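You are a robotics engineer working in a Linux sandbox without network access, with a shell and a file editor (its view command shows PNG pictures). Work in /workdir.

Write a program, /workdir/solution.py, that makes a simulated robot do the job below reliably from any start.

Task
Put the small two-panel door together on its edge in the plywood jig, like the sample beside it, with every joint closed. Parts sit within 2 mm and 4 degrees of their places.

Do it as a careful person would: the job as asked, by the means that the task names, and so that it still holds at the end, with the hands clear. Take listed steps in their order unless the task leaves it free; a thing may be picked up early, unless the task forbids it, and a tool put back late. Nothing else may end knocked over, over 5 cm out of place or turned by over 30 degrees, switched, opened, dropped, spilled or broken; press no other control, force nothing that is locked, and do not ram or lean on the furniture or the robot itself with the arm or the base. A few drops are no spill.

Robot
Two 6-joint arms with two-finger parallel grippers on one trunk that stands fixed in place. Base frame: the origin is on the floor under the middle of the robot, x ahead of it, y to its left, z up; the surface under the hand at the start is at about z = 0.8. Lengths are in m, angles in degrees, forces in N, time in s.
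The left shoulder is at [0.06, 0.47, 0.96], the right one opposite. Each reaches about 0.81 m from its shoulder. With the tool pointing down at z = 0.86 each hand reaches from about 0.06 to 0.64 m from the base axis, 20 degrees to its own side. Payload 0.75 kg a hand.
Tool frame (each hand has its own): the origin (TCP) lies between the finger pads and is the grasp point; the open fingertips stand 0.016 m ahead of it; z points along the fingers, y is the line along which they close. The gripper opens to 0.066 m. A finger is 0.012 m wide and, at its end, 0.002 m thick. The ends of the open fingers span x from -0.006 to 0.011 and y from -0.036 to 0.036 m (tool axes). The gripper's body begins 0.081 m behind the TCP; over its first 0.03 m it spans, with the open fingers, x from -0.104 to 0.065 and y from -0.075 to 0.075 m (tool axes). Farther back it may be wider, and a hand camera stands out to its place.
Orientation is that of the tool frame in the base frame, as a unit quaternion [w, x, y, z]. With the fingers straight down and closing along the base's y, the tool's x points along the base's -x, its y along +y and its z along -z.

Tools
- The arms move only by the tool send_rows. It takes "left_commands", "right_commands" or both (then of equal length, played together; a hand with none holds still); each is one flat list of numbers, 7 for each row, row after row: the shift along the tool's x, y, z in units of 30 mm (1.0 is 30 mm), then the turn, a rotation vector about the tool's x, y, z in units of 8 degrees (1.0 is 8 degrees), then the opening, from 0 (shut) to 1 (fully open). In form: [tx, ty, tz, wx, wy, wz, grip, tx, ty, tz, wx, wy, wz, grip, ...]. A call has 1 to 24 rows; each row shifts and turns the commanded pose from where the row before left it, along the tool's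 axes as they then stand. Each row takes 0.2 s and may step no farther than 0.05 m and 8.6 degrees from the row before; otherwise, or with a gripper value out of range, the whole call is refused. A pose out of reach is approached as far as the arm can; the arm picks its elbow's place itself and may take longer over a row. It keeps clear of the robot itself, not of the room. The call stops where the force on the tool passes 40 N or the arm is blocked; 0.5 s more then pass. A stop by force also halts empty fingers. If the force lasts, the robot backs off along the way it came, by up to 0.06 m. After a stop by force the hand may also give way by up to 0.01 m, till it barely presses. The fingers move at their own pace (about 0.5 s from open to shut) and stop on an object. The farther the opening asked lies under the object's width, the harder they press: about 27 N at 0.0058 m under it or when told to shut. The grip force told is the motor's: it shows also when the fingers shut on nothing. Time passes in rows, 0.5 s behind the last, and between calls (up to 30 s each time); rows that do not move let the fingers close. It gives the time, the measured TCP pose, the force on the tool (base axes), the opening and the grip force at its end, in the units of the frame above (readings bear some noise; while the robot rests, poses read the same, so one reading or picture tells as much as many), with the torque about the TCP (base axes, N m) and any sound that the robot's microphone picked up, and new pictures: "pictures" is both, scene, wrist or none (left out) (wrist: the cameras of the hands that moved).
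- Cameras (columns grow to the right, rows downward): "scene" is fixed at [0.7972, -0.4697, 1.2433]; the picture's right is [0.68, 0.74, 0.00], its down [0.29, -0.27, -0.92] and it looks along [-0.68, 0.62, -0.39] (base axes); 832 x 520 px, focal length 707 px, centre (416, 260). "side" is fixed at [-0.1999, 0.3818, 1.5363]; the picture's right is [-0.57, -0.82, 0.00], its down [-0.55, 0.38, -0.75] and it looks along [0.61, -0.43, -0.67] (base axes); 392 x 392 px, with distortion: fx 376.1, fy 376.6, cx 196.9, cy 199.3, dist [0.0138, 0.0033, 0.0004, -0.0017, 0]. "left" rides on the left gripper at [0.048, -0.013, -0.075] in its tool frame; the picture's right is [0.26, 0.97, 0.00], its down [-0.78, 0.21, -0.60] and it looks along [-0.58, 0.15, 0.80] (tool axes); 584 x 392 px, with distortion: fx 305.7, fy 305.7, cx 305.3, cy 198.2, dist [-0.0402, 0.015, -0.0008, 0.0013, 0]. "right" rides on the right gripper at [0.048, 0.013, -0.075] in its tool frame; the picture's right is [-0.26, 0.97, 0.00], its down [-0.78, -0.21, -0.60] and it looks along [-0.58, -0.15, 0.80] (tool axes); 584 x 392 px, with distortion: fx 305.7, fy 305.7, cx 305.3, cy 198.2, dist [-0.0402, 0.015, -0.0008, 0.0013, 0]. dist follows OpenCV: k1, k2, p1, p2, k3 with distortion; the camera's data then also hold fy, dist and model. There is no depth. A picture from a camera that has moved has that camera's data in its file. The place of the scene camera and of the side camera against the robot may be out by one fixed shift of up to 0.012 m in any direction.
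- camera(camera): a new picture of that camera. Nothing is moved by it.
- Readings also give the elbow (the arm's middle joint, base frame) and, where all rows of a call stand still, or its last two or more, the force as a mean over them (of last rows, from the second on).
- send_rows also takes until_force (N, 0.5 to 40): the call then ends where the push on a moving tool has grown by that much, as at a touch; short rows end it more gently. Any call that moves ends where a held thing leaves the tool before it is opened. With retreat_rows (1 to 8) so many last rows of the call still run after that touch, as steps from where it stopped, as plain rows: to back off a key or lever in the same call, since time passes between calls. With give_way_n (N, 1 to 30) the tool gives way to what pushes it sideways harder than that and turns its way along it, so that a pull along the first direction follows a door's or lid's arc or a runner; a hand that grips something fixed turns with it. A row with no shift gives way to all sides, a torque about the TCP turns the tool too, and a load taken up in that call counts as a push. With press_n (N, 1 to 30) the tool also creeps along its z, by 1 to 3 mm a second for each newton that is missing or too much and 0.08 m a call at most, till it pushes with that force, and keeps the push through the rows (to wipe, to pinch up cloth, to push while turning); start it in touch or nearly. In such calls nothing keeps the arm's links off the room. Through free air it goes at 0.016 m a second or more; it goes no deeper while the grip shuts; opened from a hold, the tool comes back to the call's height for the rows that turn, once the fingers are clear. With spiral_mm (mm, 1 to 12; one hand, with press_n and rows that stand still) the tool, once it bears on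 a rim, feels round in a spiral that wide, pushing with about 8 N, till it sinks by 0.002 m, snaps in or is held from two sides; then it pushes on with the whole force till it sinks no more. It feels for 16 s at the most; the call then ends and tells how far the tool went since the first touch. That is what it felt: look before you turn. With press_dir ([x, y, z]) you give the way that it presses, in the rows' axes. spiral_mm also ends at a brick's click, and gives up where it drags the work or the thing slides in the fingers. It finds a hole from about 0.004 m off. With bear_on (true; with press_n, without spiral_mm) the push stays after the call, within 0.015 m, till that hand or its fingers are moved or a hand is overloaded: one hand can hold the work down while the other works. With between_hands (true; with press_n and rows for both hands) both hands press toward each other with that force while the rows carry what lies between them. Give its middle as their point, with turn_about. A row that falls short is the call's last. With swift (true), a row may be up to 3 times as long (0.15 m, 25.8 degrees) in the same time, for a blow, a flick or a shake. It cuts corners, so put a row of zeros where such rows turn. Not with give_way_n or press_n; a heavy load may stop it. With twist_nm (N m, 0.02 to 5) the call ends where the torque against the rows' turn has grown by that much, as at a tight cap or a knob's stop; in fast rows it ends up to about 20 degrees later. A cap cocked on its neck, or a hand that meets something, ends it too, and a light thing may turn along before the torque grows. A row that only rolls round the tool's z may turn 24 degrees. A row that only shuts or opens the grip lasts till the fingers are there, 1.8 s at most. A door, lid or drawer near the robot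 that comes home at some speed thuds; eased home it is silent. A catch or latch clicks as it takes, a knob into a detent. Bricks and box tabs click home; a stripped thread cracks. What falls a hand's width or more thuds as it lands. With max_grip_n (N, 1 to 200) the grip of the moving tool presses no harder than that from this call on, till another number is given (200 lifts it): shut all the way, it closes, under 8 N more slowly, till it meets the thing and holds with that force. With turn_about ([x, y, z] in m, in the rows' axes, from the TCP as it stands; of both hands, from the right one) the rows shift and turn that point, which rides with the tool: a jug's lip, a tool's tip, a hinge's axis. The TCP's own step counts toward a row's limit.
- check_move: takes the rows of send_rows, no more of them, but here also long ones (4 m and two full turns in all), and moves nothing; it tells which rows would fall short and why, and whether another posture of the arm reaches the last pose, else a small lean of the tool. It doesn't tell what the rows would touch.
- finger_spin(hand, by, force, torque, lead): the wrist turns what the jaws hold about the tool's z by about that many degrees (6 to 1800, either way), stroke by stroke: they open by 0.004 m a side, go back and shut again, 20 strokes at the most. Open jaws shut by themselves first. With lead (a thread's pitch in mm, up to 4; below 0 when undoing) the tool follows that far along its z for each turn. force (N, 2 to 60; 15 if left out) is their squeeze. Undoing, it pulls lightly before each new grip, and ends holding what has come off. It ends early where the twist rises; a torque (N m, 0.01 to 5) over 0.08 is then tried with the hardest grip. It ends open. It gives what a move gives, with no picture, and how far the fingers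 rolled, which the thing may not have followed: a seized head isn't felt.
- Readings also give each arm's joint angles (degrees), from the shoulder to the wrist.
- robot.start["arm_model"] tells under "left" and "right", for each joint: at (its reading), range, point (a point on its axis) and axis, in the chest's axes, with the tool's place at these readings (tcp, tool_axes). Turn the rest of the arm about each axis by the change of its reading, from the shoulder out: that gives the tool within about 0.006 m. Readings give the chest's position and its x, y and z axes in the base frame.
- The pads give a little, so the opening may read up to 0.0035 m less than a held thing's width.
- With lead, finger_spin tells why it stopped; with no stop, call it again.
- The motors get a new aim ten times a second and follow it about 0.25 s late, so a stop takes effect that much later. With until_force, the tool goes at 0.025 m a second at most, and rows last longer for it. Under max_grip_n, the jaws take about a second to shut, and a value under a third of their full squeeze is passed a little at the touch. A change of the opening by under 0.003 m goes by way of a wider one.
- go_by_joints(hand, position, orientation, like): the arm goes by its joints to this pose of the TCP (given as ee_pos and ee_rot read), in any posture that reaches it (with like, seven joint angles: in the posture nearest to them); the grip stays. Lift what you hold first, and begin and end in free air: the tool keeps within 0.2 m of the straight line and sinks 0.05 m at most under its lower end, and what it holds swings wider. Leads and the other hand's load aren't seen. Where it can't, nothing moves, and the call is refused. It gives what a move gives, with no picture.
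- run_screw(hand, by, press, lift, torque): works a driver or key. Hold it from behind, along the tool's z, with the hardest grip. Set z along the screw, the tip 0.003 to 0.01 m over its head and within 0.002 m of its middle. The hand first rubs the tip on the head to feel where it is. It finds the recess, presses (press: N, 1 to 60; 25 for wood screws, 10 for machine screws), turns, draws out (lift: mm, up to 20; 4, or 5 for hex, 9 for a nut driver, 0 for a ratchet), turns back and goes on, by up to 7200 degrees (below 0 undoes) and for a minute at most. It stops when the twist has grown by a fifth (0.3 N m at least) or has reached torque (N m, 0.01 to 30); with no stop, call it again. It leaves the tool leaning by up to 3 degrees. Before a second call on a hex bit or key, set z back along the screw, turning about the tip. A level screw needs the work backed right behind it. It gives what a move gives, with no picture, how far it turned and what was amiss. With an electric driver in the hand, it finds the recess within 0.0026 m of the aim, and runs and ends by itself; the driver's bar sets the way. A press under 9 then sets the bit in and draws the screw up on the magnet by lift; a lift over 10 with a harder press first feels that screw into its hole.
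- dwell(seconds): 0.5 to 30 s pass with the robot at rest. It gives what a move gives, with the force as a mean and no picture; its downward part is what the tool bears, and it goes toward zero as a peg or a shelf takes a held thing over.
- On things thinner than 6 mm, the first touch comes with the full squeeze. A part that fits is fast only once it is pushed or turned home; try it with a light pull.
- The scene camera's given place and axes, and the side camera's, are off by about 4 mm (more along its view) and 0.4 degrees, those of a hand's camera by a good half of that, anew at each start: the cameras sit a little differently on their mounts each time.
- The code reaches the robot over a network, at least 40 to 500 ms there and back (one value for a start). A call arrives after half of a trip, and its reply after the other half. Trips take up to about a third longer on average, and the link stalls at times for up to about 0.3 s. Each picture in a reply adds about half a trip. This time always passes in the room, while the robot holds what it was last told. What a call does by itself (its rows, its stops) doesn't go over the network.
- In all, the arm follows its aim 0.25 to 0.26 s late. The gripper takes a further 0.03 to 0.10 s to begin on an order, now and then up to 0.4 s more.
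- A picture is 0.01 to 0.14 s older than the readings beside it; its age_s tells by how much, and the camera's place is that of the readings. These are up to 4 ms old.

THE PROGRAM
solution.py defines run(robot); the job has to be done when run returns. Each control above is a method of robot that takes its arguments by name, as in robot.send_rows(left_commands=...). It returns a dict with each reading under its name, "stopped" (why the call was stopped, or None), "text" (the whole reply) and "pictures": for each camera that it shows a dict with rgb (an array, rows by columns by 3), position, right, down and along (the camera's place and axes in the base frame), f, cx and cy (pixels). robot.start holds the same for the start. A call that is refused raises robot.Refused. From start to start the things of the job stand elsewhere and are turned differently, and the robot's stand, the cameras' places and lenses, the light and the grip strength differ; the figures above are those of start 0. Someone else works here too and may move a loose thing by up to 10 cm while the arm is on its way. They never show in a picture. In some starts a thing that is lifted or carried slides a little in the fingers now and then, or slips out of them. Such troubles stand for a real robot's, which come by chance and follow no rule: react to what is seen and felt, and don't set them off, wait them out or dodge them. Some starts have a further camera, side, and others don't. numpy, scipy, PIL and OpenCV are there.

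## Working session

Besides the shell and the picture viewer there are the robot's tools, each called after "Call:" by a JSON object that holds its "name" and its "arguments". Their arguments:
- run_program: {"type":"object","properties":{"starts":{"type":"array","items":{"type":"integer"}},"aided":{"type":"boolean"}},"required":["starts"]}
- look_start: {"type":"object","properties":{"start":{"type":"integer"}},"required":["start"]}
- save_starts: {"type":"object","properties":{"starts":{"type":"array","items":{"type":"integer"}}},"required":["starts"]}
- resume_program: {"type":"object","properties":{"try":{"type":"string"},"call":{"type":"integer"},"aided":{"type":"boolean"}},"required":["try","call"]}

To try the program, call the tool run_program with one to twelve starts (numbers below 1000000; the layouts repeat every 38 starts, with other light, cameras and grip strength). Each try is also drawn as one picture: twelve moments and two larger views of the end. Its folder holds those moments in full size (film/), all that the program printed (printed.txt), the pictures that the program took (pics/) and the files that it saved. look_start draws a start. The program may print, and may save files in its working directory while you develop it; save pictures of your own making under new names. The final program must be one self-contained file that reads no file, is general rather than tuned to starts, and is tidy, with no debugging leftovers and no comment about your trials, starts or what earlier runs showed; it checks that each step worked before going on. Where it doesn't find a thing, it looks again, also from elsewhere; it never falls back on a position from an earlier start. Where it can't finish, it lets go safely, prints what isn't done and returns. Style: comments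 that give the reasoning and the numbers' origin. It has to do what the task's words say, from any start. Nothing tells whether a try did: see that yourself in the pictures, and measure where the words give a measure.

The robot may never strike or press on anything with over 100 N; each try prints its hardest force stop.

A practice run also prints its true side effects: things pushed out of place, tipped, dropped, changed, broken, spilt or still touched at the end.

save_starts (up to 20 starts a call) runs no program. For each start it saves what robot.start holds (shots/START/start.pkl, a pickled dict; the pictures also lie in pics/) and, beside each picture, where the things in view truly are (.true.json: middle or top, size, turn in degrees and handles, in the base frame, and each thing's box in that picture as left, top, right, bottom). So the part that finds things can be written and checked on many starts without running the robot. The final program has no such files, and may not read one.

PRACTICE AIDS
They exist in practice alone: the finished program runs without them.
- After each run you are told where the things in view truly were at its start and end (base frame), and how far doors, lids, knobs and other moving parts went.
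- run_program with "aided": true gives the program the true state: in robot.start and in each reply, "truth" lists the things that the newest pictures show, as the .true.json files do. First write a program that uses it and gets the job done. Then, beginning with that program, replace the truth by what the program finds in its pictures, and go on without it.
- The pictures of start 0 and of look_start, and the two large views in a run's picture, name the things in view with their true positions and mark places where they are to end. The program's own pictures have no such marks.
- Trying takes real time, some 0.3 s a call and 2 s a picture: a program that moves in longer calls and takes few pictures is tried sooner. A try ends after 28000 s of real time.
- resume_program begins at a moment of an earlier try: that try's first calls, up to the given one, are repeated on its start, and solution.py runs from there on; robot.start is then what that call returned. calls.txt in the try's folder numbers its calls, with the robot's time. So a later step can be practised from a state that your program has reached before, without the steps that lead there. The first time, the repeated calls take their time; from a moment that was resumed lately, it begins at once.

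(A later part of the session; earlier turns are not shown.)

```bash
cd /workdir; cat src/p4_arm.py src/p5_cell.py src/p6_survey.py
```

```text
# --------------------------------------------------------------------------------------
# One arm: where it truly is, and how to get it to a pose in spite of its friction
# --------------------------------------------------------------------------------------

# Fitted to how far the readings trail their commands: each joint's sag in degrees per metre
# of lever of upper arm, forearm and hand, and its friction with no load on it.
SAG = np.array([[0, 0, 0], [2.8, 1.7, 0.7], [0, 1.1, 0.3], [0, 0, 1.2], [0, 0, 1.1], [0, 0, 0]]) * DEG
FRICTION = np.array([0.22, 0.26, 0.21, 0.17, 0.15, 0.16]) * DEG


def sag(q):
    elbow, wrist, tool, axes = links(q)
    return (np.cross(SAG @ [elbow, wrist - elbow, tool[:3, 3] - wrist], -EZ) * axes).sum(1)


class Arm:
    """The readings miss the true pose by offsets of the base, the joints and the camera's mount.

    The filter learns those from the pictures. What then remains (about 0.25 mm and 0.07
    degrees) is the `tool` frame's own error, which is drawn anew as the arm moves on.
    """

    def __init__(self, robot, belief, side):
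        self.robot, self.side, start = robot, side, robot.start
        self.signs = np.array([1, 1, 1, 1, 1, 1] if side == "right" else [-1, 1, 1, -1, 1, -1])
        self.nominal = pose(p=np.add(start["chest position"], start["arm_model"][side]["point"][1]))
        self.base = Frame(belief, self.nominal, np.r_[10 * MM, 6 * MM, 6 * MM, np.full(3, 0.6 * DEG)])
        self.joints = Joints(belief, np.eye(4), np.array([1, 1, 1, 2.5, 2.5, 2]) * DEG, self.base)
        self.tool = Frame(belief, np.eye(4), spread(0, 0), self.joints)
        self.read(start)
        mount = inverse(self.nominal @ forward(self.q)) @ camera_pose(start["pictures"][side])
        self.camera = Frame(belief, mount, spread(4, 0.3), self.tool)
        self.opening, self.load, self.mate = OPEN, None, None
        self.guess_aim(spread(3, 0.4))

    @property
    def q(self):
        return self.joints.q

    @property
    def T(self):
        return self.tool.T

    def read(self, reply):
        """The joint readings come in steps of 0.1 degrees; the pose reading refines them."""
        q = np.delete(reply[self.side + "_joint angles"], 2) * self.signs * DEG
        turn = Rotation.from_quat(np.roll(reply[self.side + "_ee_rot"], -1)).as_matrix()
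        miss = step_to(self.nominal @ forward(q), pose(turn, reply[self.side + "_ee_pos"]))
        J = jacobian(q)
        q = q + J.T @ np.linalg.solve(J @ J.T + np.diag(spread(0.12, 0.08) / (0.035 * DEG)) ** 2, miss)
        self.gap = reply[self.side + "_finger_gap"]
        if (q != self.q).any():
            keep = 0.85 * np.exp(-np.abs(q - self.q).max() / (30 * DEG))
            self.tool.fade(keep, spread(0.25, 0.07) * np.sqrt(1 - keep ** 2))
            self.tool.local = nudge(np.eye(4), keep * step_to(np.eye(4), self.tool.local))
            self.joints.q = q
            self.joints.correct(0)

    def pose_at(self, q):
        return self.base.T @ forward(q + self.joints.offsets)

    def reading_for(self, T):
        """The joint readings at which the tool truly is at T."""
        return joints_for(inverse(self.base.T) @ T @ inverse(self.tool.local)) - self.joints.offsets

    def solids(self, q=None):
        """The gripper, and the upper arm and forearm as square bars."""
        q = self.q if q is None else q
        solids = [(gripper_boxes(self.gap), self.pose_at(q))]
        elbow, wrist, _, axes = links(q + self.joints.offsets)
        for a, b in ((0 * elbow, elbow), (elbow, wrist)):
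            along, r = unit(b - a), LINK_RADIUS
            bar = np.array([[[-r, -r, -r], [np.linalg.norm(b - a) + r, r, r]]])
            solids.append((bar, self.base.T @ pose(np.c_[along, axes[1], np.cross(along, axes[1])], a)))
        return solids

    def points(self):
        """The outline of the gripper and of what it holds, in tool axes."""
        points = gripper_points(max(self.gap, self.opening))
        return points if self.load is None else np.r_[points, apply(self.load.local, self.load.shape.skin)]

    def clearance(self, Q, points, obstacles):
        """For joint readings Q: how far the forearm and these points of the tool keep off."""
        elbow, wrist, tool, _ = links(Q + self.joints.offsets)
        limb = elbow[..., None, :] + np.linspace(0, 1, 8)[:, None] * (wrist - elbow)[..., None, :]
        return np.minimum(distance(apply(self.base.T @ tool, points), obstacles).min(-1),
                          distance(apply(self.base.T, limb), obstacles, 0.1).min(-1) - LINK_RADIUS)

    def guess_aim(self, sigma):
        """Rows start from the commanded pose, which no reading gives; so it is learnt too.

        `trim` holds its error, each joint's bias, and factors on its sag and its friction.
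        """
        self.aim, self.anchor = self.q - 0.7 * sag(self.q), forward(self.q)[:3, 3]
        self.trim = np.zeros(24)
        self.doubt = np.diag(np.r_[sigma, np.full(6, 0.1 * DEG), np.full(12, 0.25)] ** 2)

    def command(self, q, way=0):
        """The command that brings the joints to q going that way, and how `trim` enters it."""
        load = sag(q)
        drag = way * (FRICTION + 0.55 * np.abs(load))
        rigid = np.linalg.solve(jacobian(q), np.r_[lever(forward(q)[:3, 3] - self.anchor), np.eye(6)[3:]])
        terms = np.c_[rigid, np.eye(6), np.diag(load), np.diag(drag)]
        return q - load + drag + terms @ self.trim, terms

    def send(self, aims, pictures=None):
        """Commands these joint angles in rows of at most 48 mm and 8.4 degrees."""
        path = [self.aim]
        for aim in aims:
            step = step_to(forward(path[-1]), forward(aim)) / spread(48, 8.4)
            count = int(max(np.linalg.norm(step[:3]), np.linalg.norm(step[3:]))) + 1
            path += list(np.linspace(path[-1], aim, count + 1)[1:])
        calls = np.array_split(np.array(path[1:]), (len(path) + 22) // 24)
        for aims in calls:
            T = forward(np.array([self.aim, *aims]))
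            steps = inverse(T[:-1]) @ T[1:]
            rows = np.c_[steps[:, :3, 3] / (30 * MM),
                         Rotation.from_matrix(steps[:, :3, :3]).as_rotvec() / (8 * DEG),
                         np.full(len(steps), np.clip(self.opening / OPEN, 0, 1))]
            options = {"pictures": pictures} if pictures and aims is calls[-1] else {}
            reply = self.robot.send_rows(**{self.side + "_commands": rows.ravel().tolist()}, **options)
            self.read(reply)
            self.mate.read(reply)
            self.aim = aims[-1]
            if reply["stopped"] or "out of reach" in reply["text"]:
                self.guess_aim(spread(8, 1.5))
                raise Setback(f"the {self.side} arm was stopped ({reply['stopped'] or 'out of reach'})")
        return reply

    def set_fingers(self, opening):
        """Works the fingers, with the arm's command eased to where the arm is."""
        self.opening = opening
        return self.send([self.command(self.q)[0]] * 3)

    def follow(self, path, pace=30 * MM, free=True, pictures=None):
        """Takes the joints along a path of readings, each command as far ahead as they trail.

        In free air, what the joints miss at the end goes into `trim`. The commands then
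        end in the middle of the friction, where the arm stays put instead of creeping.
        """
        path = np.array([self.q, *path])
        fine = np.concatenate([path[:1]] + [np.linspace(a, b, 21)[1:] for a, b in zip(path, path[1:])])
        T = forward(fine)
        steps = [np.linalg.norm(np.diff(T[:, :3, 3], axis=0), axis=1) / pace,
                 np.linalg.norm(np.diff(T[:, :3, :3], axis=0), axis=(1, 2)) / (2 ** 0.5 * 8 * DEG),
                 np.abs(np.diff(fine, axis=0)).max(1) / (10 * DEG)]
        length = np.r_[0, np.cumsum(np.max(steps, 0) + 1e-9)]
        # Rows grow from and shrink to nothing over three rows, so that nothing overshoots.
        count = int(length[-1] + min(2.9, 1 + 2 * length[-1]))
        sizes = np.minimum(3, np.minimum(np.arange(count) + 1, count - np.arange(count)))
        marks = np.cumsum(sizes) / sizes.sum() * length[-1]
        aims, last, way = [], path[0], np.zeros(6)
        for q in np.transpose([np.interp(marks, length, joint) for joint in fine.T]):
            # A joint that breaks free slips by 0.15 degrees or more, so less isn't asked for.
            going = np.abs(q - last) > 0.1 * DEG
            way, last = np.where(going, np.sign(q - last), way), np.where(going, q, last)
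            aim, terms = self.command(q, way)
            aims.append(aim)
        if not free:
            return self.send(aims + [aim], pictures)
        reply = self.send(aims + [aim, aim, self.command(q)[0]], pictures)
        moved_far = np.abs(q - path[0]) > 0.5 * DEG
        self.doubt[6:12, 6:12] += np.diag((0.04 * DEG * moved_far) ** 2)
        noise = np.diag(np.where(moved_far, 0.15 * DEG, np.where(way, 0.3 * DEG, 1)) ** 2)
        gain = self.doubt @ terms.T @ np.linalg.inv(terms @ self.doubt @ terms.T + noise)
        self.trim = self.trim + gain @ np.clip(q - self.q, -2 * DEG, 2 * DEG)
        self.doubt = self.doubt - gain @ terms @ self.doubt
        return reply

    def slide(self, *poses, pace=12 * MM, **options):
        """Goes through these poses along straight lines."""
        shares = np.linspace(0, 1, 7)[1:, None]
        Q = self.reading_for(np.concatenate([nudge(a, shares * step_to(a, b))
                                             for a, b in zip((self.T, *poses), poses)]))
        if leeway(Q).min() < -6 * DEG or np.abs(np.diff([self.q, *Q], axis=0)).max() > 25 * DEG:
            raise Setback(f"the {self.side} arm cannot go straight there")
        return self.follow(Q, pace, **options)


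# --------------------------------------------------------------------------------------
# The work cell: looking at things and moving among them
# --------------------------------------------------------------------------------------

# In the base frame (mm): the bench top, and the robot's own table, pole and arm bases.
ROOM = np.array([box(3000, 3000, (700, 800)), box((-500, 168), 1500, (700, 834)),
                 box((-200, 0), 140, (700, 2000)),
                 box((-60, 165), (-570, -370), (700, 990)), box((-60, 165), (370, 570), (700, 990))])
PARKED = np.array([-10, -25, 95, 0, 100, 0]) * DEG


class Cell:
    def __init__(self, robot):
        self.robot, self.belief, self.rng = robot, Belief(), np.random.default_rng(0)
        self.left, self.right = self.arms = [Arm(robot, self.belief, side) for side in ("left", "right")]
        self.left.mate, self.right.mate = self.right, self.left
        self.scene = Frame(self.belief, camera_pose(robot.start["pictures"]["scene"]), spread(8, 0.5))
        self.cameras = {"scene": self.scene, **{arm.side: arm.camera for arm in self.arms}}
        self.fixtures, self.parts, self.furniture = [], [], [(ROOM, np.eye(4))]
        self.spare = itertools.cycle([Frame(self.belief, np.eye(4), spread(0, 0)) for _ in range(16)])

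    def keep(self, camera):
        """A frame that stays where the camera is now."""
        frame = next(self.spare)
        frame.put(np.eye(4), spread(0, 0), camera)
        frame.attach(None)
        return frame

    def solids(self):
        return [thing.solid for thing in self.fixtures + self.parts]

    def obstacles(self, *left_out):
        things = [thing for thing in self.fixtures + self.parts if thing not in left_out]
        return self.furniture + [(thing.shape.bulk, thing.T) for thing in things]

    def view(self, name, picture):
        robot = grown([solid for arm in self.arms for solid in arm.solids()], 3 * MM)
        return View(picture, self.cameras[name], robot)

    def match(self, frame, pairs, least):
        """Fits the pairs, searching over the frame's pose. Keeps a fit that finds enough edges."""
        saved = self.belief.save()
        share, count = fit(self.belief, pairs, self.solids, search(frame, pairs, self.solids(), self.rng))
        if share < least or count < 20:
            self.belief.restore(saved)
        return share * (count >= 20)

    def track(self, part, views, modes):
        """Finds a part again that may have moved by these modes, or by several times as much."""
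        saved, best = self.belief.save(), (part.shape.least - 0.03, None)
        for size in (1, 3, 6):
            part.fade(1, modes * size)
            share = self.match(part, [(view, part) for view in views], 0)
            if share > best[0] + 0.03:
                best = share, self.belief.save()
            self.belief.restore(saved)
            if share > part.shape.least + 0.13:
                break
        self.belief.restore(best[1] or saved)
        trace("track", part, best[0], size, best[1] is not None)
        return best[1] is not None

    def views(self, reply, least=0.65):
        """The reply's pictures, with the hands' cameras placed by the fixtures in them."""
        views = [self.view(name, reply["pictures"][name]) for name in self.cameras if name in reply["pictures"]]
        for view in views:
            if view.camera is not self.scene:
                view.share = self.match(view.camera, [(view, thing) for thing in self.fixtures], least)
        return views

    def look(self, *arms, pictures="both"):
        """Pictures come with a row of standing still, and so with readings of the same moment."""
        still = {arm.side + "_commands": [0] * 6 + [min(1, arm.opening / OPEN)] for arm in arms}
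        reply = self.robot.send_rows(**still, pictures=pictures)
        for arm in self.arms:
            arm.read(reply)
        return self.views(reply)

    def route(self, arm, goal, margin):
        """A clear way to the joint readings `goal`: straight, or over two raised points."""
        obstacles = self.obstacles(arm.load) + arm.mate.solids()
        points, start = arm.points(), arm.q
        at_ends = arm.clearance(np.array([start, goal]), points, obstacles)
        raised = self.rng.uniform(0, 1, (400, 2, 1)) * np.linspace(0, 1, 400)[:, None, None] ** 0.5
        vias = np.array([start, goal]) + raised * DEG * (
            [0, -45, 15, 0, 10, 0] + self.rng.normal(size=(400, 2, 6)) * [6, 8, 20, 20, 20, 20])
        for via in np.clip(vias, *JOINT_RANGE):
            path = np.array([start, *via, goal])
            Q = np.concatenate([np.linspace(a, b, int(np.abs(b - a).sum() / (4 * DEG)) + 2)
                                for a, b in zip(path, path[1:])])
            # Near its ends the way may be as tight as they are.
            off = np.abs(Q[:, None] - [start, goal]).max(-1)
            needed = np.minimum(margin, (at_ends - MM + off * 0.1).min(1))
            if all((arm.clearance(Q[k], points, obstacles) > needed[k]).all()
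                   for k in (slice(2, None, 5), slice(None))):
                return path[1:]
        return None

    def travel(self, arm, goal, margin=25 * MM, pictures=None):
        path = self.route(arm, goal, margin)
        if path is None:
            raise Setback(f"the {arm.side} arm has no clear way")
        return arm.follow(path, pictures=pictures)

    def park(self, arm, pictures=None):
        if pictures or np.abs(arm.q - PARKED * arm.signs).max() > 5 * DEG:
            return self.travel(arm, PARKED * arm.signs, pictures=pictures)
        return None

    def viewpoints(self, arm, target, near, far, margin):
        """Clear, reachable joint readings at which the hand's camera has the target in sight."""
        toward = unit(self.rng.normal(size=(8000, 3)))
        toward[:, 2] = -np.abs(toward[:, 2])
        right = unit(np.cross(toward, self.rng.normal(size=toward.shape)))
        # The fingers hide the lower half of the picture, so the target goes above its middle.
        R = np.stack([right, np.cross(toward, right), toward], -1) @ rot(-11 * DEG * EX)
        eye = target - toward * self.rng.uniform(near, far, (len(R), 1))
        Q = arm.reading_for(pose(R, eye) @ inverse(arm.camera.local))
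        Q = Q[(leeway(Q) > 3 * DEG) & (np.abs(Q[:, 3]) < 100 * DEG)][:500]
        return Q[arm.clearance(Q, arm.points(), self.obstacles(arm.load) + arm.mate.solids()) > margin]


# --------------------------------------------------------------------------------------
# Finding the fixtures, and looking the bench over
# --------------------------------------------------------------------------------------

# The work station in the jig's axes (x along the jig, to the robot's left; y towards the
# robot). The racks and the sample are fixed to it; where it stands is found at every start.
STATION = [("jig", JIG, np.eye(4)),
           ("panel rack", PANEL_RACK, pose(p=(0.25, 0.09, 0))),
           ("rail rack", RAIL_RACK, pose(rot(90 * DEG * EZ), (-0.235, 0.045, 0))),
           ("sample", SAMPLE, pose(p=(0.3, -0.045, 0)))]
# Other work lies round it: a wrapped board, a slat, and drawers and frames behind them.
OTHER_WORK = np.array([box((-231, 415), (-600, -102), (0, 31)), box((-785, -245), (-200, -120), (0, 34)),
                       box(2000, (-600, -235), (0, 150))])
# No loose part stands higher than a rail on end.
LOOSE_ROOM = np.array([box((-700, 450), (-250, 400), (0, 140))])


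def find_station(cell, view):
    """Tries the station's outline all over the bench within the arms' reach."""
    jig = cell.fixtures[0]
    best, steps = np.array([0.45, 0, 90 * DEG]), np.array([6 * MM, 6 * MM, 3 * DEG])
    for counts, blur in (((30, 45, 3), 5), ((4, 4, 4), 2)):
        jig.put(pose(rot(best[2] * EZ), (*best[:2], BENCH)), np.array([0.015, 0.015, 0, 0, 0, 1.5 * DEG]))
        edges = [(thing, apply(thing.local if thing.parent else np.eye(4), thing.shape.points),
                  *view.outline(thing.shape, thing.T, cell.solids(), 18, whole=True)) for thing in cell.fixtures]
        local = np.concatenate([points[k] for _, points, k, *_ in edges])
        bins = direction_bin(np.concatenate([entry[-1] for entry in edges]))
        grid = best + steps * np.array(list(itertools.product(*[range(-n, n + 1) for n in counts])))
        scores = []
        for tries in np.array_split(grid, len(grid) // 500):
            T = pose(rot(tries[:, 2:] * EZ), np.c_[tries[:, :2], np.full(len(tries), BENCH)])
            seen, near = view.nearness(view.project(apply(T, local)), bins, blur)
            scores.append(np.where(seen, near, 0.3).sum(1))
        best, steps = grid[np.concatenate(scores).argmax()], steps / 3
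    jig.local = pose(rot(best[2] * EZ), (*best[:2], BENCH))
    return cell.match(cell.scene, [(view, thing) for thing in cell.fixtures], 0.7) >= 0.7


def set_up(cell):
    flat = np.array([MM, MM, 0.2 * MM, 0, 0, 0.3 * DEG])
    for name, shape, T in STATION:
        thing = Thing(cell.belief, name, shape, T, flat)
        thing.parent = cell.fixtures[0] if cell.fixtures else None
        cell.fixtures.append(thing)
    if not find_station(cell, cell.view("scene", cell.robot.start["pictures"]["scene"])):
        # The hands may hide it; they go straight up and back, which needs no map.
        for arm in cell.arms:
            arm.follow([PARKED * arm.signs])
        if not find_station(cell, cell.view("scene", cell.robot.camera(camera="scene")["pictures"]["scene"])):
            raise Setback("the jig is not to be seen")
    cell.furniture.append((OTHER_WORK, cell.fixtures[0].T))


def survey(cell, plan):
    """Takes a picture for each (arm, target) from a new direction, and one of the whole scene.

    Each picture keeps a frame of its own for its camera, which later fits go on refining.
    """
    views, earlier = [], {arm: [arm.q] for arm in cell.arms}
    cell.furniture.append((LOOSE_ROOM, cell.fixtures[0].T))
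    try:
        for arm, target in plan:
            cell.park(arm.mate)
            Q = cell.viewpoints(arm, target, 0.26, 0.36, 30 * MM)
            if not len(Q):
                continue
            toward = unit(target - (arm.pose_at(Q) @ arm.camera.local)[:, :3, 3])
            others = unit(target - np.array([view.T[:3, 3] for view in views] + [cell.scene.T[:3, 3]]))
            # New directions tell shapes apart, and new postures the joints' offsets.
            worth = np.arccos((toward @ others.T).max(1)).clip(0, 0.6) - 0.5 * toward[:, 2] \
                + 0.25 * np.linalg.norm(Q[:, None] - earlier[arm], axis=-1).min(1).clip(0, 1.3) \
                - 0.08 * np.abs(Q - arm.q).max(1)
            view, = cell.views(cell.travel(arm, Q[worth.argmax()], pictures="wrist"), 0.55)
            earlier[arm].append(arm.q)
            view.camera = cell.keep(view.camera)
            views.append(view)
        cell.park(arm)
    finally:
        cell.furniture.pop()
    return views + [cell.view("scene", cell.robot.camera(camera="scene")["pictures"]["scene"])]


def whole_bench(cell):
    """The survey of all the places where parts may lie; each hand begins at the jig."""
    places = [(cell.left, 60, 20), (cell.left, 130, 70), (cell.left, 100, 0), (cell.left, 0, 90),
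              (cell.right, -60, 40), (cell.right, -20, 80), (cell.right, -190, 70),
              (cell.right, -280, 80), (cell.right, -300, 40)]
    return [(arm, apply(cell.fixtures[0].T, np.array([[x, y, 20]]) * MM)[0]) for arm, x, y in places]
```

```bash
cd /workdir; cat src/p7_detect.py src/p8_grasp.py
```

```text
# --------------------------------------------------------------------------------------
# Finding loose parts in whatever pose they lie
# --------------------------------------------------------------------------------------

VOXEL = 4 * MM


def colour_odds(view, wood):
    """For each pixel, the log odds that it shows this wood. Maple is warmer than plywood."""
    if wood == "maple":
        odds = (view.warmth - 0.62) * 8
    else:
        odds = np.minimum((view.warmth - 0.2) * 8, (0.6 * view.bench_light - view.light) / 15)
    return cv2.dilate(np.clip(odds, -2, 0.5), np.ones((3, 3)))


class Evidence:
    """What a set of views says about the places that known things neither fill nor hide."""

    def __init__(self, cell, views, wood):
        self.views, solids = views, cell.solids()
        self.depths = []
        for view in views:
            grid = np.stack(np.meshgrid(*[np.arange(1.5, n + 2, 4) for n in view.size]), -1)
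            self.depths.append(cast(view.T[:3, 3], view.rays(grid), solids)[0].reshape(grid.shape[:2]))
        # The hull: voxels that have the wood's colour from every side.
        self.low = np.array([0.17, cell.fixtures[0].T[1, 3] - 0.56, BENCH - VOXEL / 2])
        self.hull = np.full((130, 240, 38), -4, np.float32)
        k = np.argwhere(self.hull[1:-1, 1:-1, 1:-1]) + 1
        odds = np.zeros(len(k))
        for n, view in enumerate(views):
            X = self.low + k * VOXEL
            seen, index = self.sight(n, X, view.project(X))
            odds += seen * colour_odds(view, wood)[index]
            k, odds = k[odds > -1.9 - 0.5 * n], odds[odds > -1.9 - 0.5 * n]
        free = distance(self.low + k * VOXEL, solids + cell.furniture[:2], VOXEL) > -MM
        self.hull[tuple(k[free].T)] = odds[free]

    def sight(self, n, X, u):
        view = self.views[n]
        seen, index = view.pixel(u)
        ahead = X @ view.T[:3, 2] - view.T[:3, 3] @ view.T[:3, 2]
        return seen & (ahead > 0.03) & (ahead < self.depths[n][index[0] // 4, index[1] // 4] + 3 * MM), index

    def filled(self, shape, T):
        """How far the shape at the poses T lies within the hull: 0 for wholly, else below."""
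        inner = skin(shape.bulk + [[2 * MM], [-2 * MM]], 30 * MM)
        k = np.clip((apply(T, inner) - self.low) / VOXEL + 0.5, 0, np.subtract(self.hull.shape, 1)).astype(int)
        return np.clip(self.hull[k[..., 0], k[..., 1], k[..., 2]] - 0.8, -3, 0).mean(-1)

    def edges(self, shape, T, blur):
        """How much nearer to like-running edges than by chance the shape's outline lies."""
        points, along, faces = shape.frame
        X, score = apply(T, points), np.zeros(len(T))
        ahead = X + along @ np.swapaxes(T[:, :3, :3], 1, 2) * MM
        for n, view in enumerate(self.views):
            if not view.pixel(view.project(X[::20]))[0].any():
                continue
            eye = apply(inverse(T), view.T[None, :3, 3])
            facing = [eye[:, 0] @ face.T > (points * face).sum(1) for face in faces]
            u = view.project(X)
            near = view.nearness(u, direction_bin((view.project(ahead) - u)[..., ::-1] * [1, -1]), blur)[1]
            # Edges between two lit faces of the same wood are faint, so they count half.
            weight = (facing[0] ^ facing[1]) + 0.5 * (facing[0] & facing[1])
            score += (self.sight(n, X, u)[0] * weight * (near - 0.3)).sum(1)
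        return score / len(points)

    def candidates(self, shape, rng):
        """Random poses in the hull, improved by annealing; the best of each cluster."""
        k = np.argwhere(self.hull > 0.9)
        if not len(k):
            return []
        # Parts lie on a face, or lean; any other pose is reached from those.
        count = 30000
        faces = Rotation.create_group("O").as_matrix()[rng.integers(24, size=count)]
        lean = rng.uniform(0, 50 * DEG, (count, 1)) * (rng.random((count, 1)) < 0.5)
        T = pose(rot(rng.uniform(0, 2 * np.pi, (count, 1)) * EZ) @ rot(lean * EX) @ faces,
                 self.low + (k[rng.integers(len(k), size=count)] + rng.uniform(-0.5, 0.5, (count, 3))) * VOXEL)
        sunk = apply(T, shape.corners)[..., 2].min(1) - BENCH
        T[:, 2, 3] -= np.where(sunk < 12 * MM, sunk, 0)
        T = T[np.argsort(-self.filled(shape, T))[:1500]]

        def worth(T, blur):
            return self.edges(shape, T, blur) + 1.5 * self.filled(shape, T)

        turn = 1 / np.sqrt((shape.half ** 2).sum() - shape.half ** 2)
        for keep, size, blur in ((300, 5, 5), (150, 4, 4), (80, 3, 3), (40, 2, 2.2), (16, 1.2, 1.6)):
            score = worth(T, blur)
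            best = spaced(T, score, shape, keep, 2.5 * size * MM)
            T, score = T[best], score[best]
            for _ in range(5):
                # Steps along and about the part's own axes, a few of them at a time.
                steps = rng.normal(size=(400 // keep + 1, len(T), 6)) * np.r_[1, 1, 1, turn] * size * MM
                steps *= rng.random(steps.shape) < 0.45
                tries = np.r_[T[None], T @ nudge(np.eye(4), steps)]
                scores = np.r_[score, worth(tries[1:].reshape(-1, 4, 4), blur)].reshape(-1, len(T))
                T, score = tries[scores.argmax(0), np.arange(len(T))], scores.max(0)
        return T[spaced(T, score, shape, 8, 8 * MM)]


def spaced(T, score, shape, count, apart):
    """The best poses that differ by more than `apart`, and crowd no place with all of them."""
    axes = T[:, :3, :3] * np.sqrt(shape.half)
    marks = np.c_[T[:, :3, 3], (axes @ np.swapaxes(axes, 1, 2)).reshape(-1, 9)]
    score, chosen = score.copy(), []
    while len(chosen) < count and np.isfinite(score.max()):
        chosen.append(score.argmax())
        score[np.linalg.norm(marks - marks[chosen[-1]], axis=1) < apart] = -np.inf
        score[np.linalg.norm(marks[:, :3] - marks[chosen[-1], :3], axis=1) < 40 * MM] -= 2 / count
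    return chosen


def find_parts(cell, views, wanted):
    """Finds the wanted parts in the views, which are then no longer wanted."""
    for shape in [STILE_BLANK, RAIL_BLANK, PANEL] * 3:
        todo = [part for part in wanted if part.blank is shape]
        if not todo:
            continue
        evidence = Evidence(cell, views, shape.wood)
        for T in evidence.candidates(shape, cell.rng):
            if not todo or distance(apply(T, shape.skin), cell.obstacles()).min() < -4 * MM:
                continue
            part = todo[0]
            part.put(T, spread(2, 2))
            part.shape, part.grooves = shape, np.zeros(2)
            cell.parts.append(part)
            share = cell.match(part, [(view, part) for view in views], shape.least)
            trace("candidate", part.name, share, part.T[:3, 3] * 1000)
            if share < shape.least:
                cell.parts.remove(part)
            else:
                wanted.remove(todo.pop(0))


def groove_marks(part, side):
    """Points along the middle of one of the part's two narrow sides, and along both its flanks."""
    across, along = (EZ, EX) if part.blank is STILE_BLANK else (EX, EZ)
    half = part.blank.bulk[0, 1]
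    line = side * across * (half + 0.2 * MM) + np.linspace(-0.85, 0.85, 15)[:, None] * along * half
    return apply(part.T, line + np.array([0, 6, -6])[:, None, None] * MM * EY)


def in_sight(eye, X, solids):
    return (cast(eye, X.reshape(-1, 3) - eye, solids)[0] > 1).reshape(X.shape[:-1])


def weigh_grooves(cell, part, views):
    """Adds to the log odds of a groove in each of the part's two narrow sides.

    From a width of 2.5 px on, a groove shows under 0.93 times as bright as its flanks.
    """
    for (n, side), view in itertools.product(enumerate((1, -1)), views):
        X = groove_marks(part, side)
        u = view.project(X)
        seen = (view.pixel(u)[0] & in_sight(view.T[:3, 3], X, cell.solids())
                & ((X - view.T[:3, 3]) @ view.T[:3, 2] > 0.03)).all(0)
        if seen.sum() >= 4:
            width = np.abs((u[1] - u[2]) @ (unit(u[0, -1] - u[0, 0])[::-1] * [1, -1]))[seen].mean() / 2
            light = cv2.remap(view.light, np.float32(u), None, cv2.INTER_LINEAR)[:, seen]
            ratio = np.median(light[0] / (light[1:].min(0) + 1))
            part.grooves[n] += np.clip((0.93 - ratio) * 20, -2.5, 3) * np.clip(width - 2.3, 0, 1) * (ratio < 1.3)


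def sort_parts(parts):
    """Gives stiles and rails their likeliest shapes, with the groove on their plus side.

    Of the three rails one has two grooves. Returns the parts that are still in doubt.
    """
    stiles, rails = ([part for part in parts if part.blank is blank] for blank in (STILE_BLANK, RAIL_BLANK))
    for part in stiles + rails:
        if part.grooves[1] > part.grooves[0]:
            part.local = part.local @ pose(rot(np.pi * (EX if part in stiles else EZ)))
            part.grooves = part.grooves[::-1]
    lesser = np.array([rail.grooves[1] for rail in rails])
    doubted = []
    for part in stiles + rails:
        lead = part.grooves[1] - lesser[[rail is not part for rail in rails]].max(initial=-9)
        part.shape = STILE if part in stiles else CROSS_RAIL if part is rails[lesser.argmax()] else END_RAIL
        if (part in rails and abs(lead) < 2) or (part.shape is not CROSS_RAIL and np.ptp(part.grooves) < 2):
            doubted.append(part)
    return doubted


def groove_viewpoint(cell, parts):
    """The arm and joint readings from which most is to be learnt about these parts' sides."""
    sides = [(part, groove_marks(part, side)[:, 1::3], np.exp(-abs(odds) / 2))
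             for part in parts for side, odds in zip((1, -1), part.grooves)]
    best, solids = (0.3, None, None), cell.solids()
    for arm, part in itertools.product(cell.arms, parts):
        Q = cell.viewpoints(arm, part.T[:3, 3], 0.16, 0.3, 25 * MM)[:50]
        for q, camera in zip(Q, arm.pose_at(Q) @ arm.camera.local):
            worth = 0
            for _, X, unknown in sides:
                rays = unit(apply(inverse(camera), X))
                width = 150 * np.linalg.norm(np.cross(rays[1] - rays[2], unit(rays[0, -1] - rays[0, 0])), axis=1)
                # The upper middle of the picture is clear of the fingers.
                seen = (rays[0, :, 2] > 0.8) & (rays[0, :, 1] < 0) & in_sight(camera[:3, 3], X, solids).all(0)
                worth += unknown * np.mean(seen * np.clip(width - 2.5, 0, 2))
            if worth > best[0]:
                best = worth, arm, q
    return best[1:]


# --------------------------------------------------------------------------------------
# Choosing grasps
# --------------------------------------------------------------------------------------

# The fingers close in towards their tips, so the pads bear mainly on this patch.
PINCH = np.array([2.5, 0, 10]) * MM
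PAD = np.array([(x, 0, z) for x in (-2, 2.5, 7) for z in (1, 6, 10, 14)]) * MM
# A hand comes and goes this far along its fingers, each of them this far off the part.
APPROACH, PLAY = 35 * MM, 4.5 * MM

# Tool poses in a part's axes, the part's width there, and a cost for a poor hold.
Grasps = collections.namedtuple("Grasps", "poses widths costs")


@functools.cache
def grasps(shape):
    ends = (-43, -34, -20, 0, 20, 34, 43)
    if shape is STILE:
        places = [(0, 1, itertools.product((-45, -25, -10, 0, 10, 25, 45), [0], (-11, -5, 5, 11))),
                  (0, 2, itertools.product((-30, 0, 30), (-2, 2), [0]))]
    elif shape is PANEL:
        places = [(1, 1, itertools.product((-24, -12, 0, 12, 24), [0], (-39, -30, 0, 30, 39)))]
    else:
        places = [(0, 0, itertools.product([0], (-3, 0, 3), ends)),
                  (0, 1, itertools.product((-10, 0, 10), [0], ends)),
                  (1, 0, itertools.product([0], [0], (-61, 61)))]
    angles = np.arange(0, 360, 7.5)[:, None] * DEG
    poses, widths, costs = [], [], []
    for block, axis, points in places:
        half, closing = shape.bulk[block, 1], np.eye(3)[axis]
        for point, side in itertools.product(np.array(list(points)) * MM, (closing, -closing)):
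            across = np.roll(closing, 1)
            R = rot(angles * closing) @ np.c_[across, side, np.cross(across, side)]
            T = pose(R, point - R @ PINCH)
            borne = (np.abs(apply(T, PAD)) < half).all(-1).mean(-1)
            fingers, housing = (distance(apply(inverse(T), shape.skin), [(boxes, np.eye(4))]).min(-1)
                                for boxes in (gripper_boxes(2 * (half[axis] + MM)), HOUSING))
            # The part's weight turns it in the fingers the more, the farther off they hold.
            lever_cost = (np.linalg.norm(point) / (50 * MM)) ** 2 * (2 if shape is STILE else 0.3)
            good = (borne > 0.24) & (fingers > 0) & (housing > 7 * MM)
            poses.append(T[good])
            widths.append(np.full(good.sum(), 2 * half[axis]))
            costs.append((3 * (1 - borne) ** 2 + lever_cost + np.exp(1 - housing / (7 * MM)))[good])
    return Grasps(*map(np.concatenate, (poses, widths, costs)))


def posture_cost(Q):
    """Grows as the joints near the ends of their ranges; infinite beyond."""
    free = leeway(Q)
    return np.where(free > 0, np.exp(-np.abs(free) / (8 * DEG)) + 0.3 * Q[..., 3] ** 2, np.inf)


def backed(T, length):
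    return moved(T, -length * T[..., :3, 2])


def reach_cost(cell, arm, part, tool, widths, rise, lenient=0):
    """The cost of holding the part with these tool poses, by the joints' and the hand's room.

    The hand has to come and go along its fingers, and to move the part upright by `rise`.
    """
    way = arm.reading_for(np.stack([tool, backed(tool, APPROACH), moved(tool, rise * EZ)], 1))
    cost = np.minimum(posture_cost(way), np.where(leeway(way) > -lenient * DEG, 3, np.inf)).max(1)
    cost[np.ptp(way, axis=1).max(1) > 50 * DEG] = np.inf
    obstacles, room = cell.obstacles(part), np.full(len(tool), -np.inf)
    near = np.concatenate([apply(thing.T, thing.shape.skin) for thing in cell.parts + cell.fixtures
                           if thing is not part])
    near = near[((near > tool[:, :3, 3].min(0) - 0.13) & (near < tool[:, :3, 3].max(0) + 0.13)).all(1)]
    for width in np.unique(widths):
        k = np.flatnonzero(np.isfinite(cost) & (widths == width))
        # The fingertips may all but touch things; the rest of the hand keeps well off.
        tips = distance(apply(tool[k], finger_points(width + 2 * PLAY)), obstacles).min(-1)
        k, tips = k[tips > -lenient * MM], tips[tips > -lenient * MM]
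        body = arm.clearance(way[k], HOUSING_SKIN, obstacles).min(-1) - 7 * MM
        k, tips, body = (values[body > -lenient * MM] for values in (k, tips, body))
        outline = [(gripper_boxes(width + 2 * PLAY), np.eye(4))]
        room[k] = np.minimum(tips, distance(apply(inverse(tool[k]), near), outline, 15 * MM).min(-1, initial=1))
        cost[k] += 3 * np.exp(-room[k].clip(-3 * MM) / (2 * MM)) + 2 * np.exp(-body / (8 * MM))
    return np.where(room > -lenient * MM, cost, np.inf)


def apart_cost(given, given_width, taking):
    """The cost of each grasp of `taking` beside the other hand's, as that stays and as it goes."""
    cost = np.zeros(len(taking.poses))
    giver = [(gripper_boxes(given_width + 2 * PLAY), backed(given, back)) for back in (0, APPROACH)]
    for width in np.unique(taking.widths):
        T = taking.poses[taking.widths == width]
        points = np.r_[gripper_points(width + 2 * PLAY), [[0, 0, -0.25]]]
        room = distance(np.concatenate([apply(backed(T, back), points) for back in (0, APPROACH)], 1), giver).min(1)
        cost[taking.widths == width] = np.where(room > 8 * MM, 4 * np.exp(-room / (12 * MM)), np.inf)
    # Hands that come from the same side would have their forearms cross.
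    return cost + np.where(taking.poses[:, :3, 2] @ given[:3, 2] < 0.4, 0, np.inf)


def some(choice, costs, count, rng):
    """Up to `count` of the cheaper grasps, with these costs; chance keeps them varied."""
    k = np.argsort(costs + rng.uniform(0, 1, len(costs)))[:count]
    k = k[np.isfinite(costs[k])]
    return Grasps(choice.poses[k], choice.widths[k], costs[k])


def meeting(cell, giver, part, G):
    """Joint readings of the giver at which its mate can take the part with the grasp G."""
    taker, count = giver.mate, 12000
    T = pose(Rotation.random(count, cell.rng).as_matrix(),
             cell.rng.uniform((0.27, -0.2, 0.93), (0.42, 0.15, 1.1), (count, 3)))
    held = inverse(part.local)
    ways = [arm.reading_for(np.stack([T @ grasp, T @ backed(grasp, APPROACH)], 1))
            for arm, grasp in ((giver, held), (taker, G))]
    # Low and away from the jig, a part that slips does the least harm.
    cost = sum(posture_cost(way).max(1) + np.ptp(way, axis=1).max(1) for way in ways) \
        + 8 * T[:, 2, 3] + 8 * T[:, 0, 3] + 0.2 * np.abs(ways[0][:, 0] - giver.q).max(1)
    obstacles = cell.obstacles(part)
    for k in np.argsort(cost)[:min(300, np.isfinite(cost).sum())]:
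        (give, _), (take, _) = Q = ways[0][k], ways[1][k]
        if giver.clearance(Q[0], giver.points(), obstacles).min() > 25 * MM \
                and taker.clearance(Q[1], gripper_points(OPEN), obstacles).min() > 25 * MM \
                and taker.clearance(take, HOUSING_SKIN, giver.solids(give)) > 15 * MM \
                and giver.clearance(give, HOUSING_SKIN, taker.solids(take)) > 15 * MM:
            return give
    return None
```

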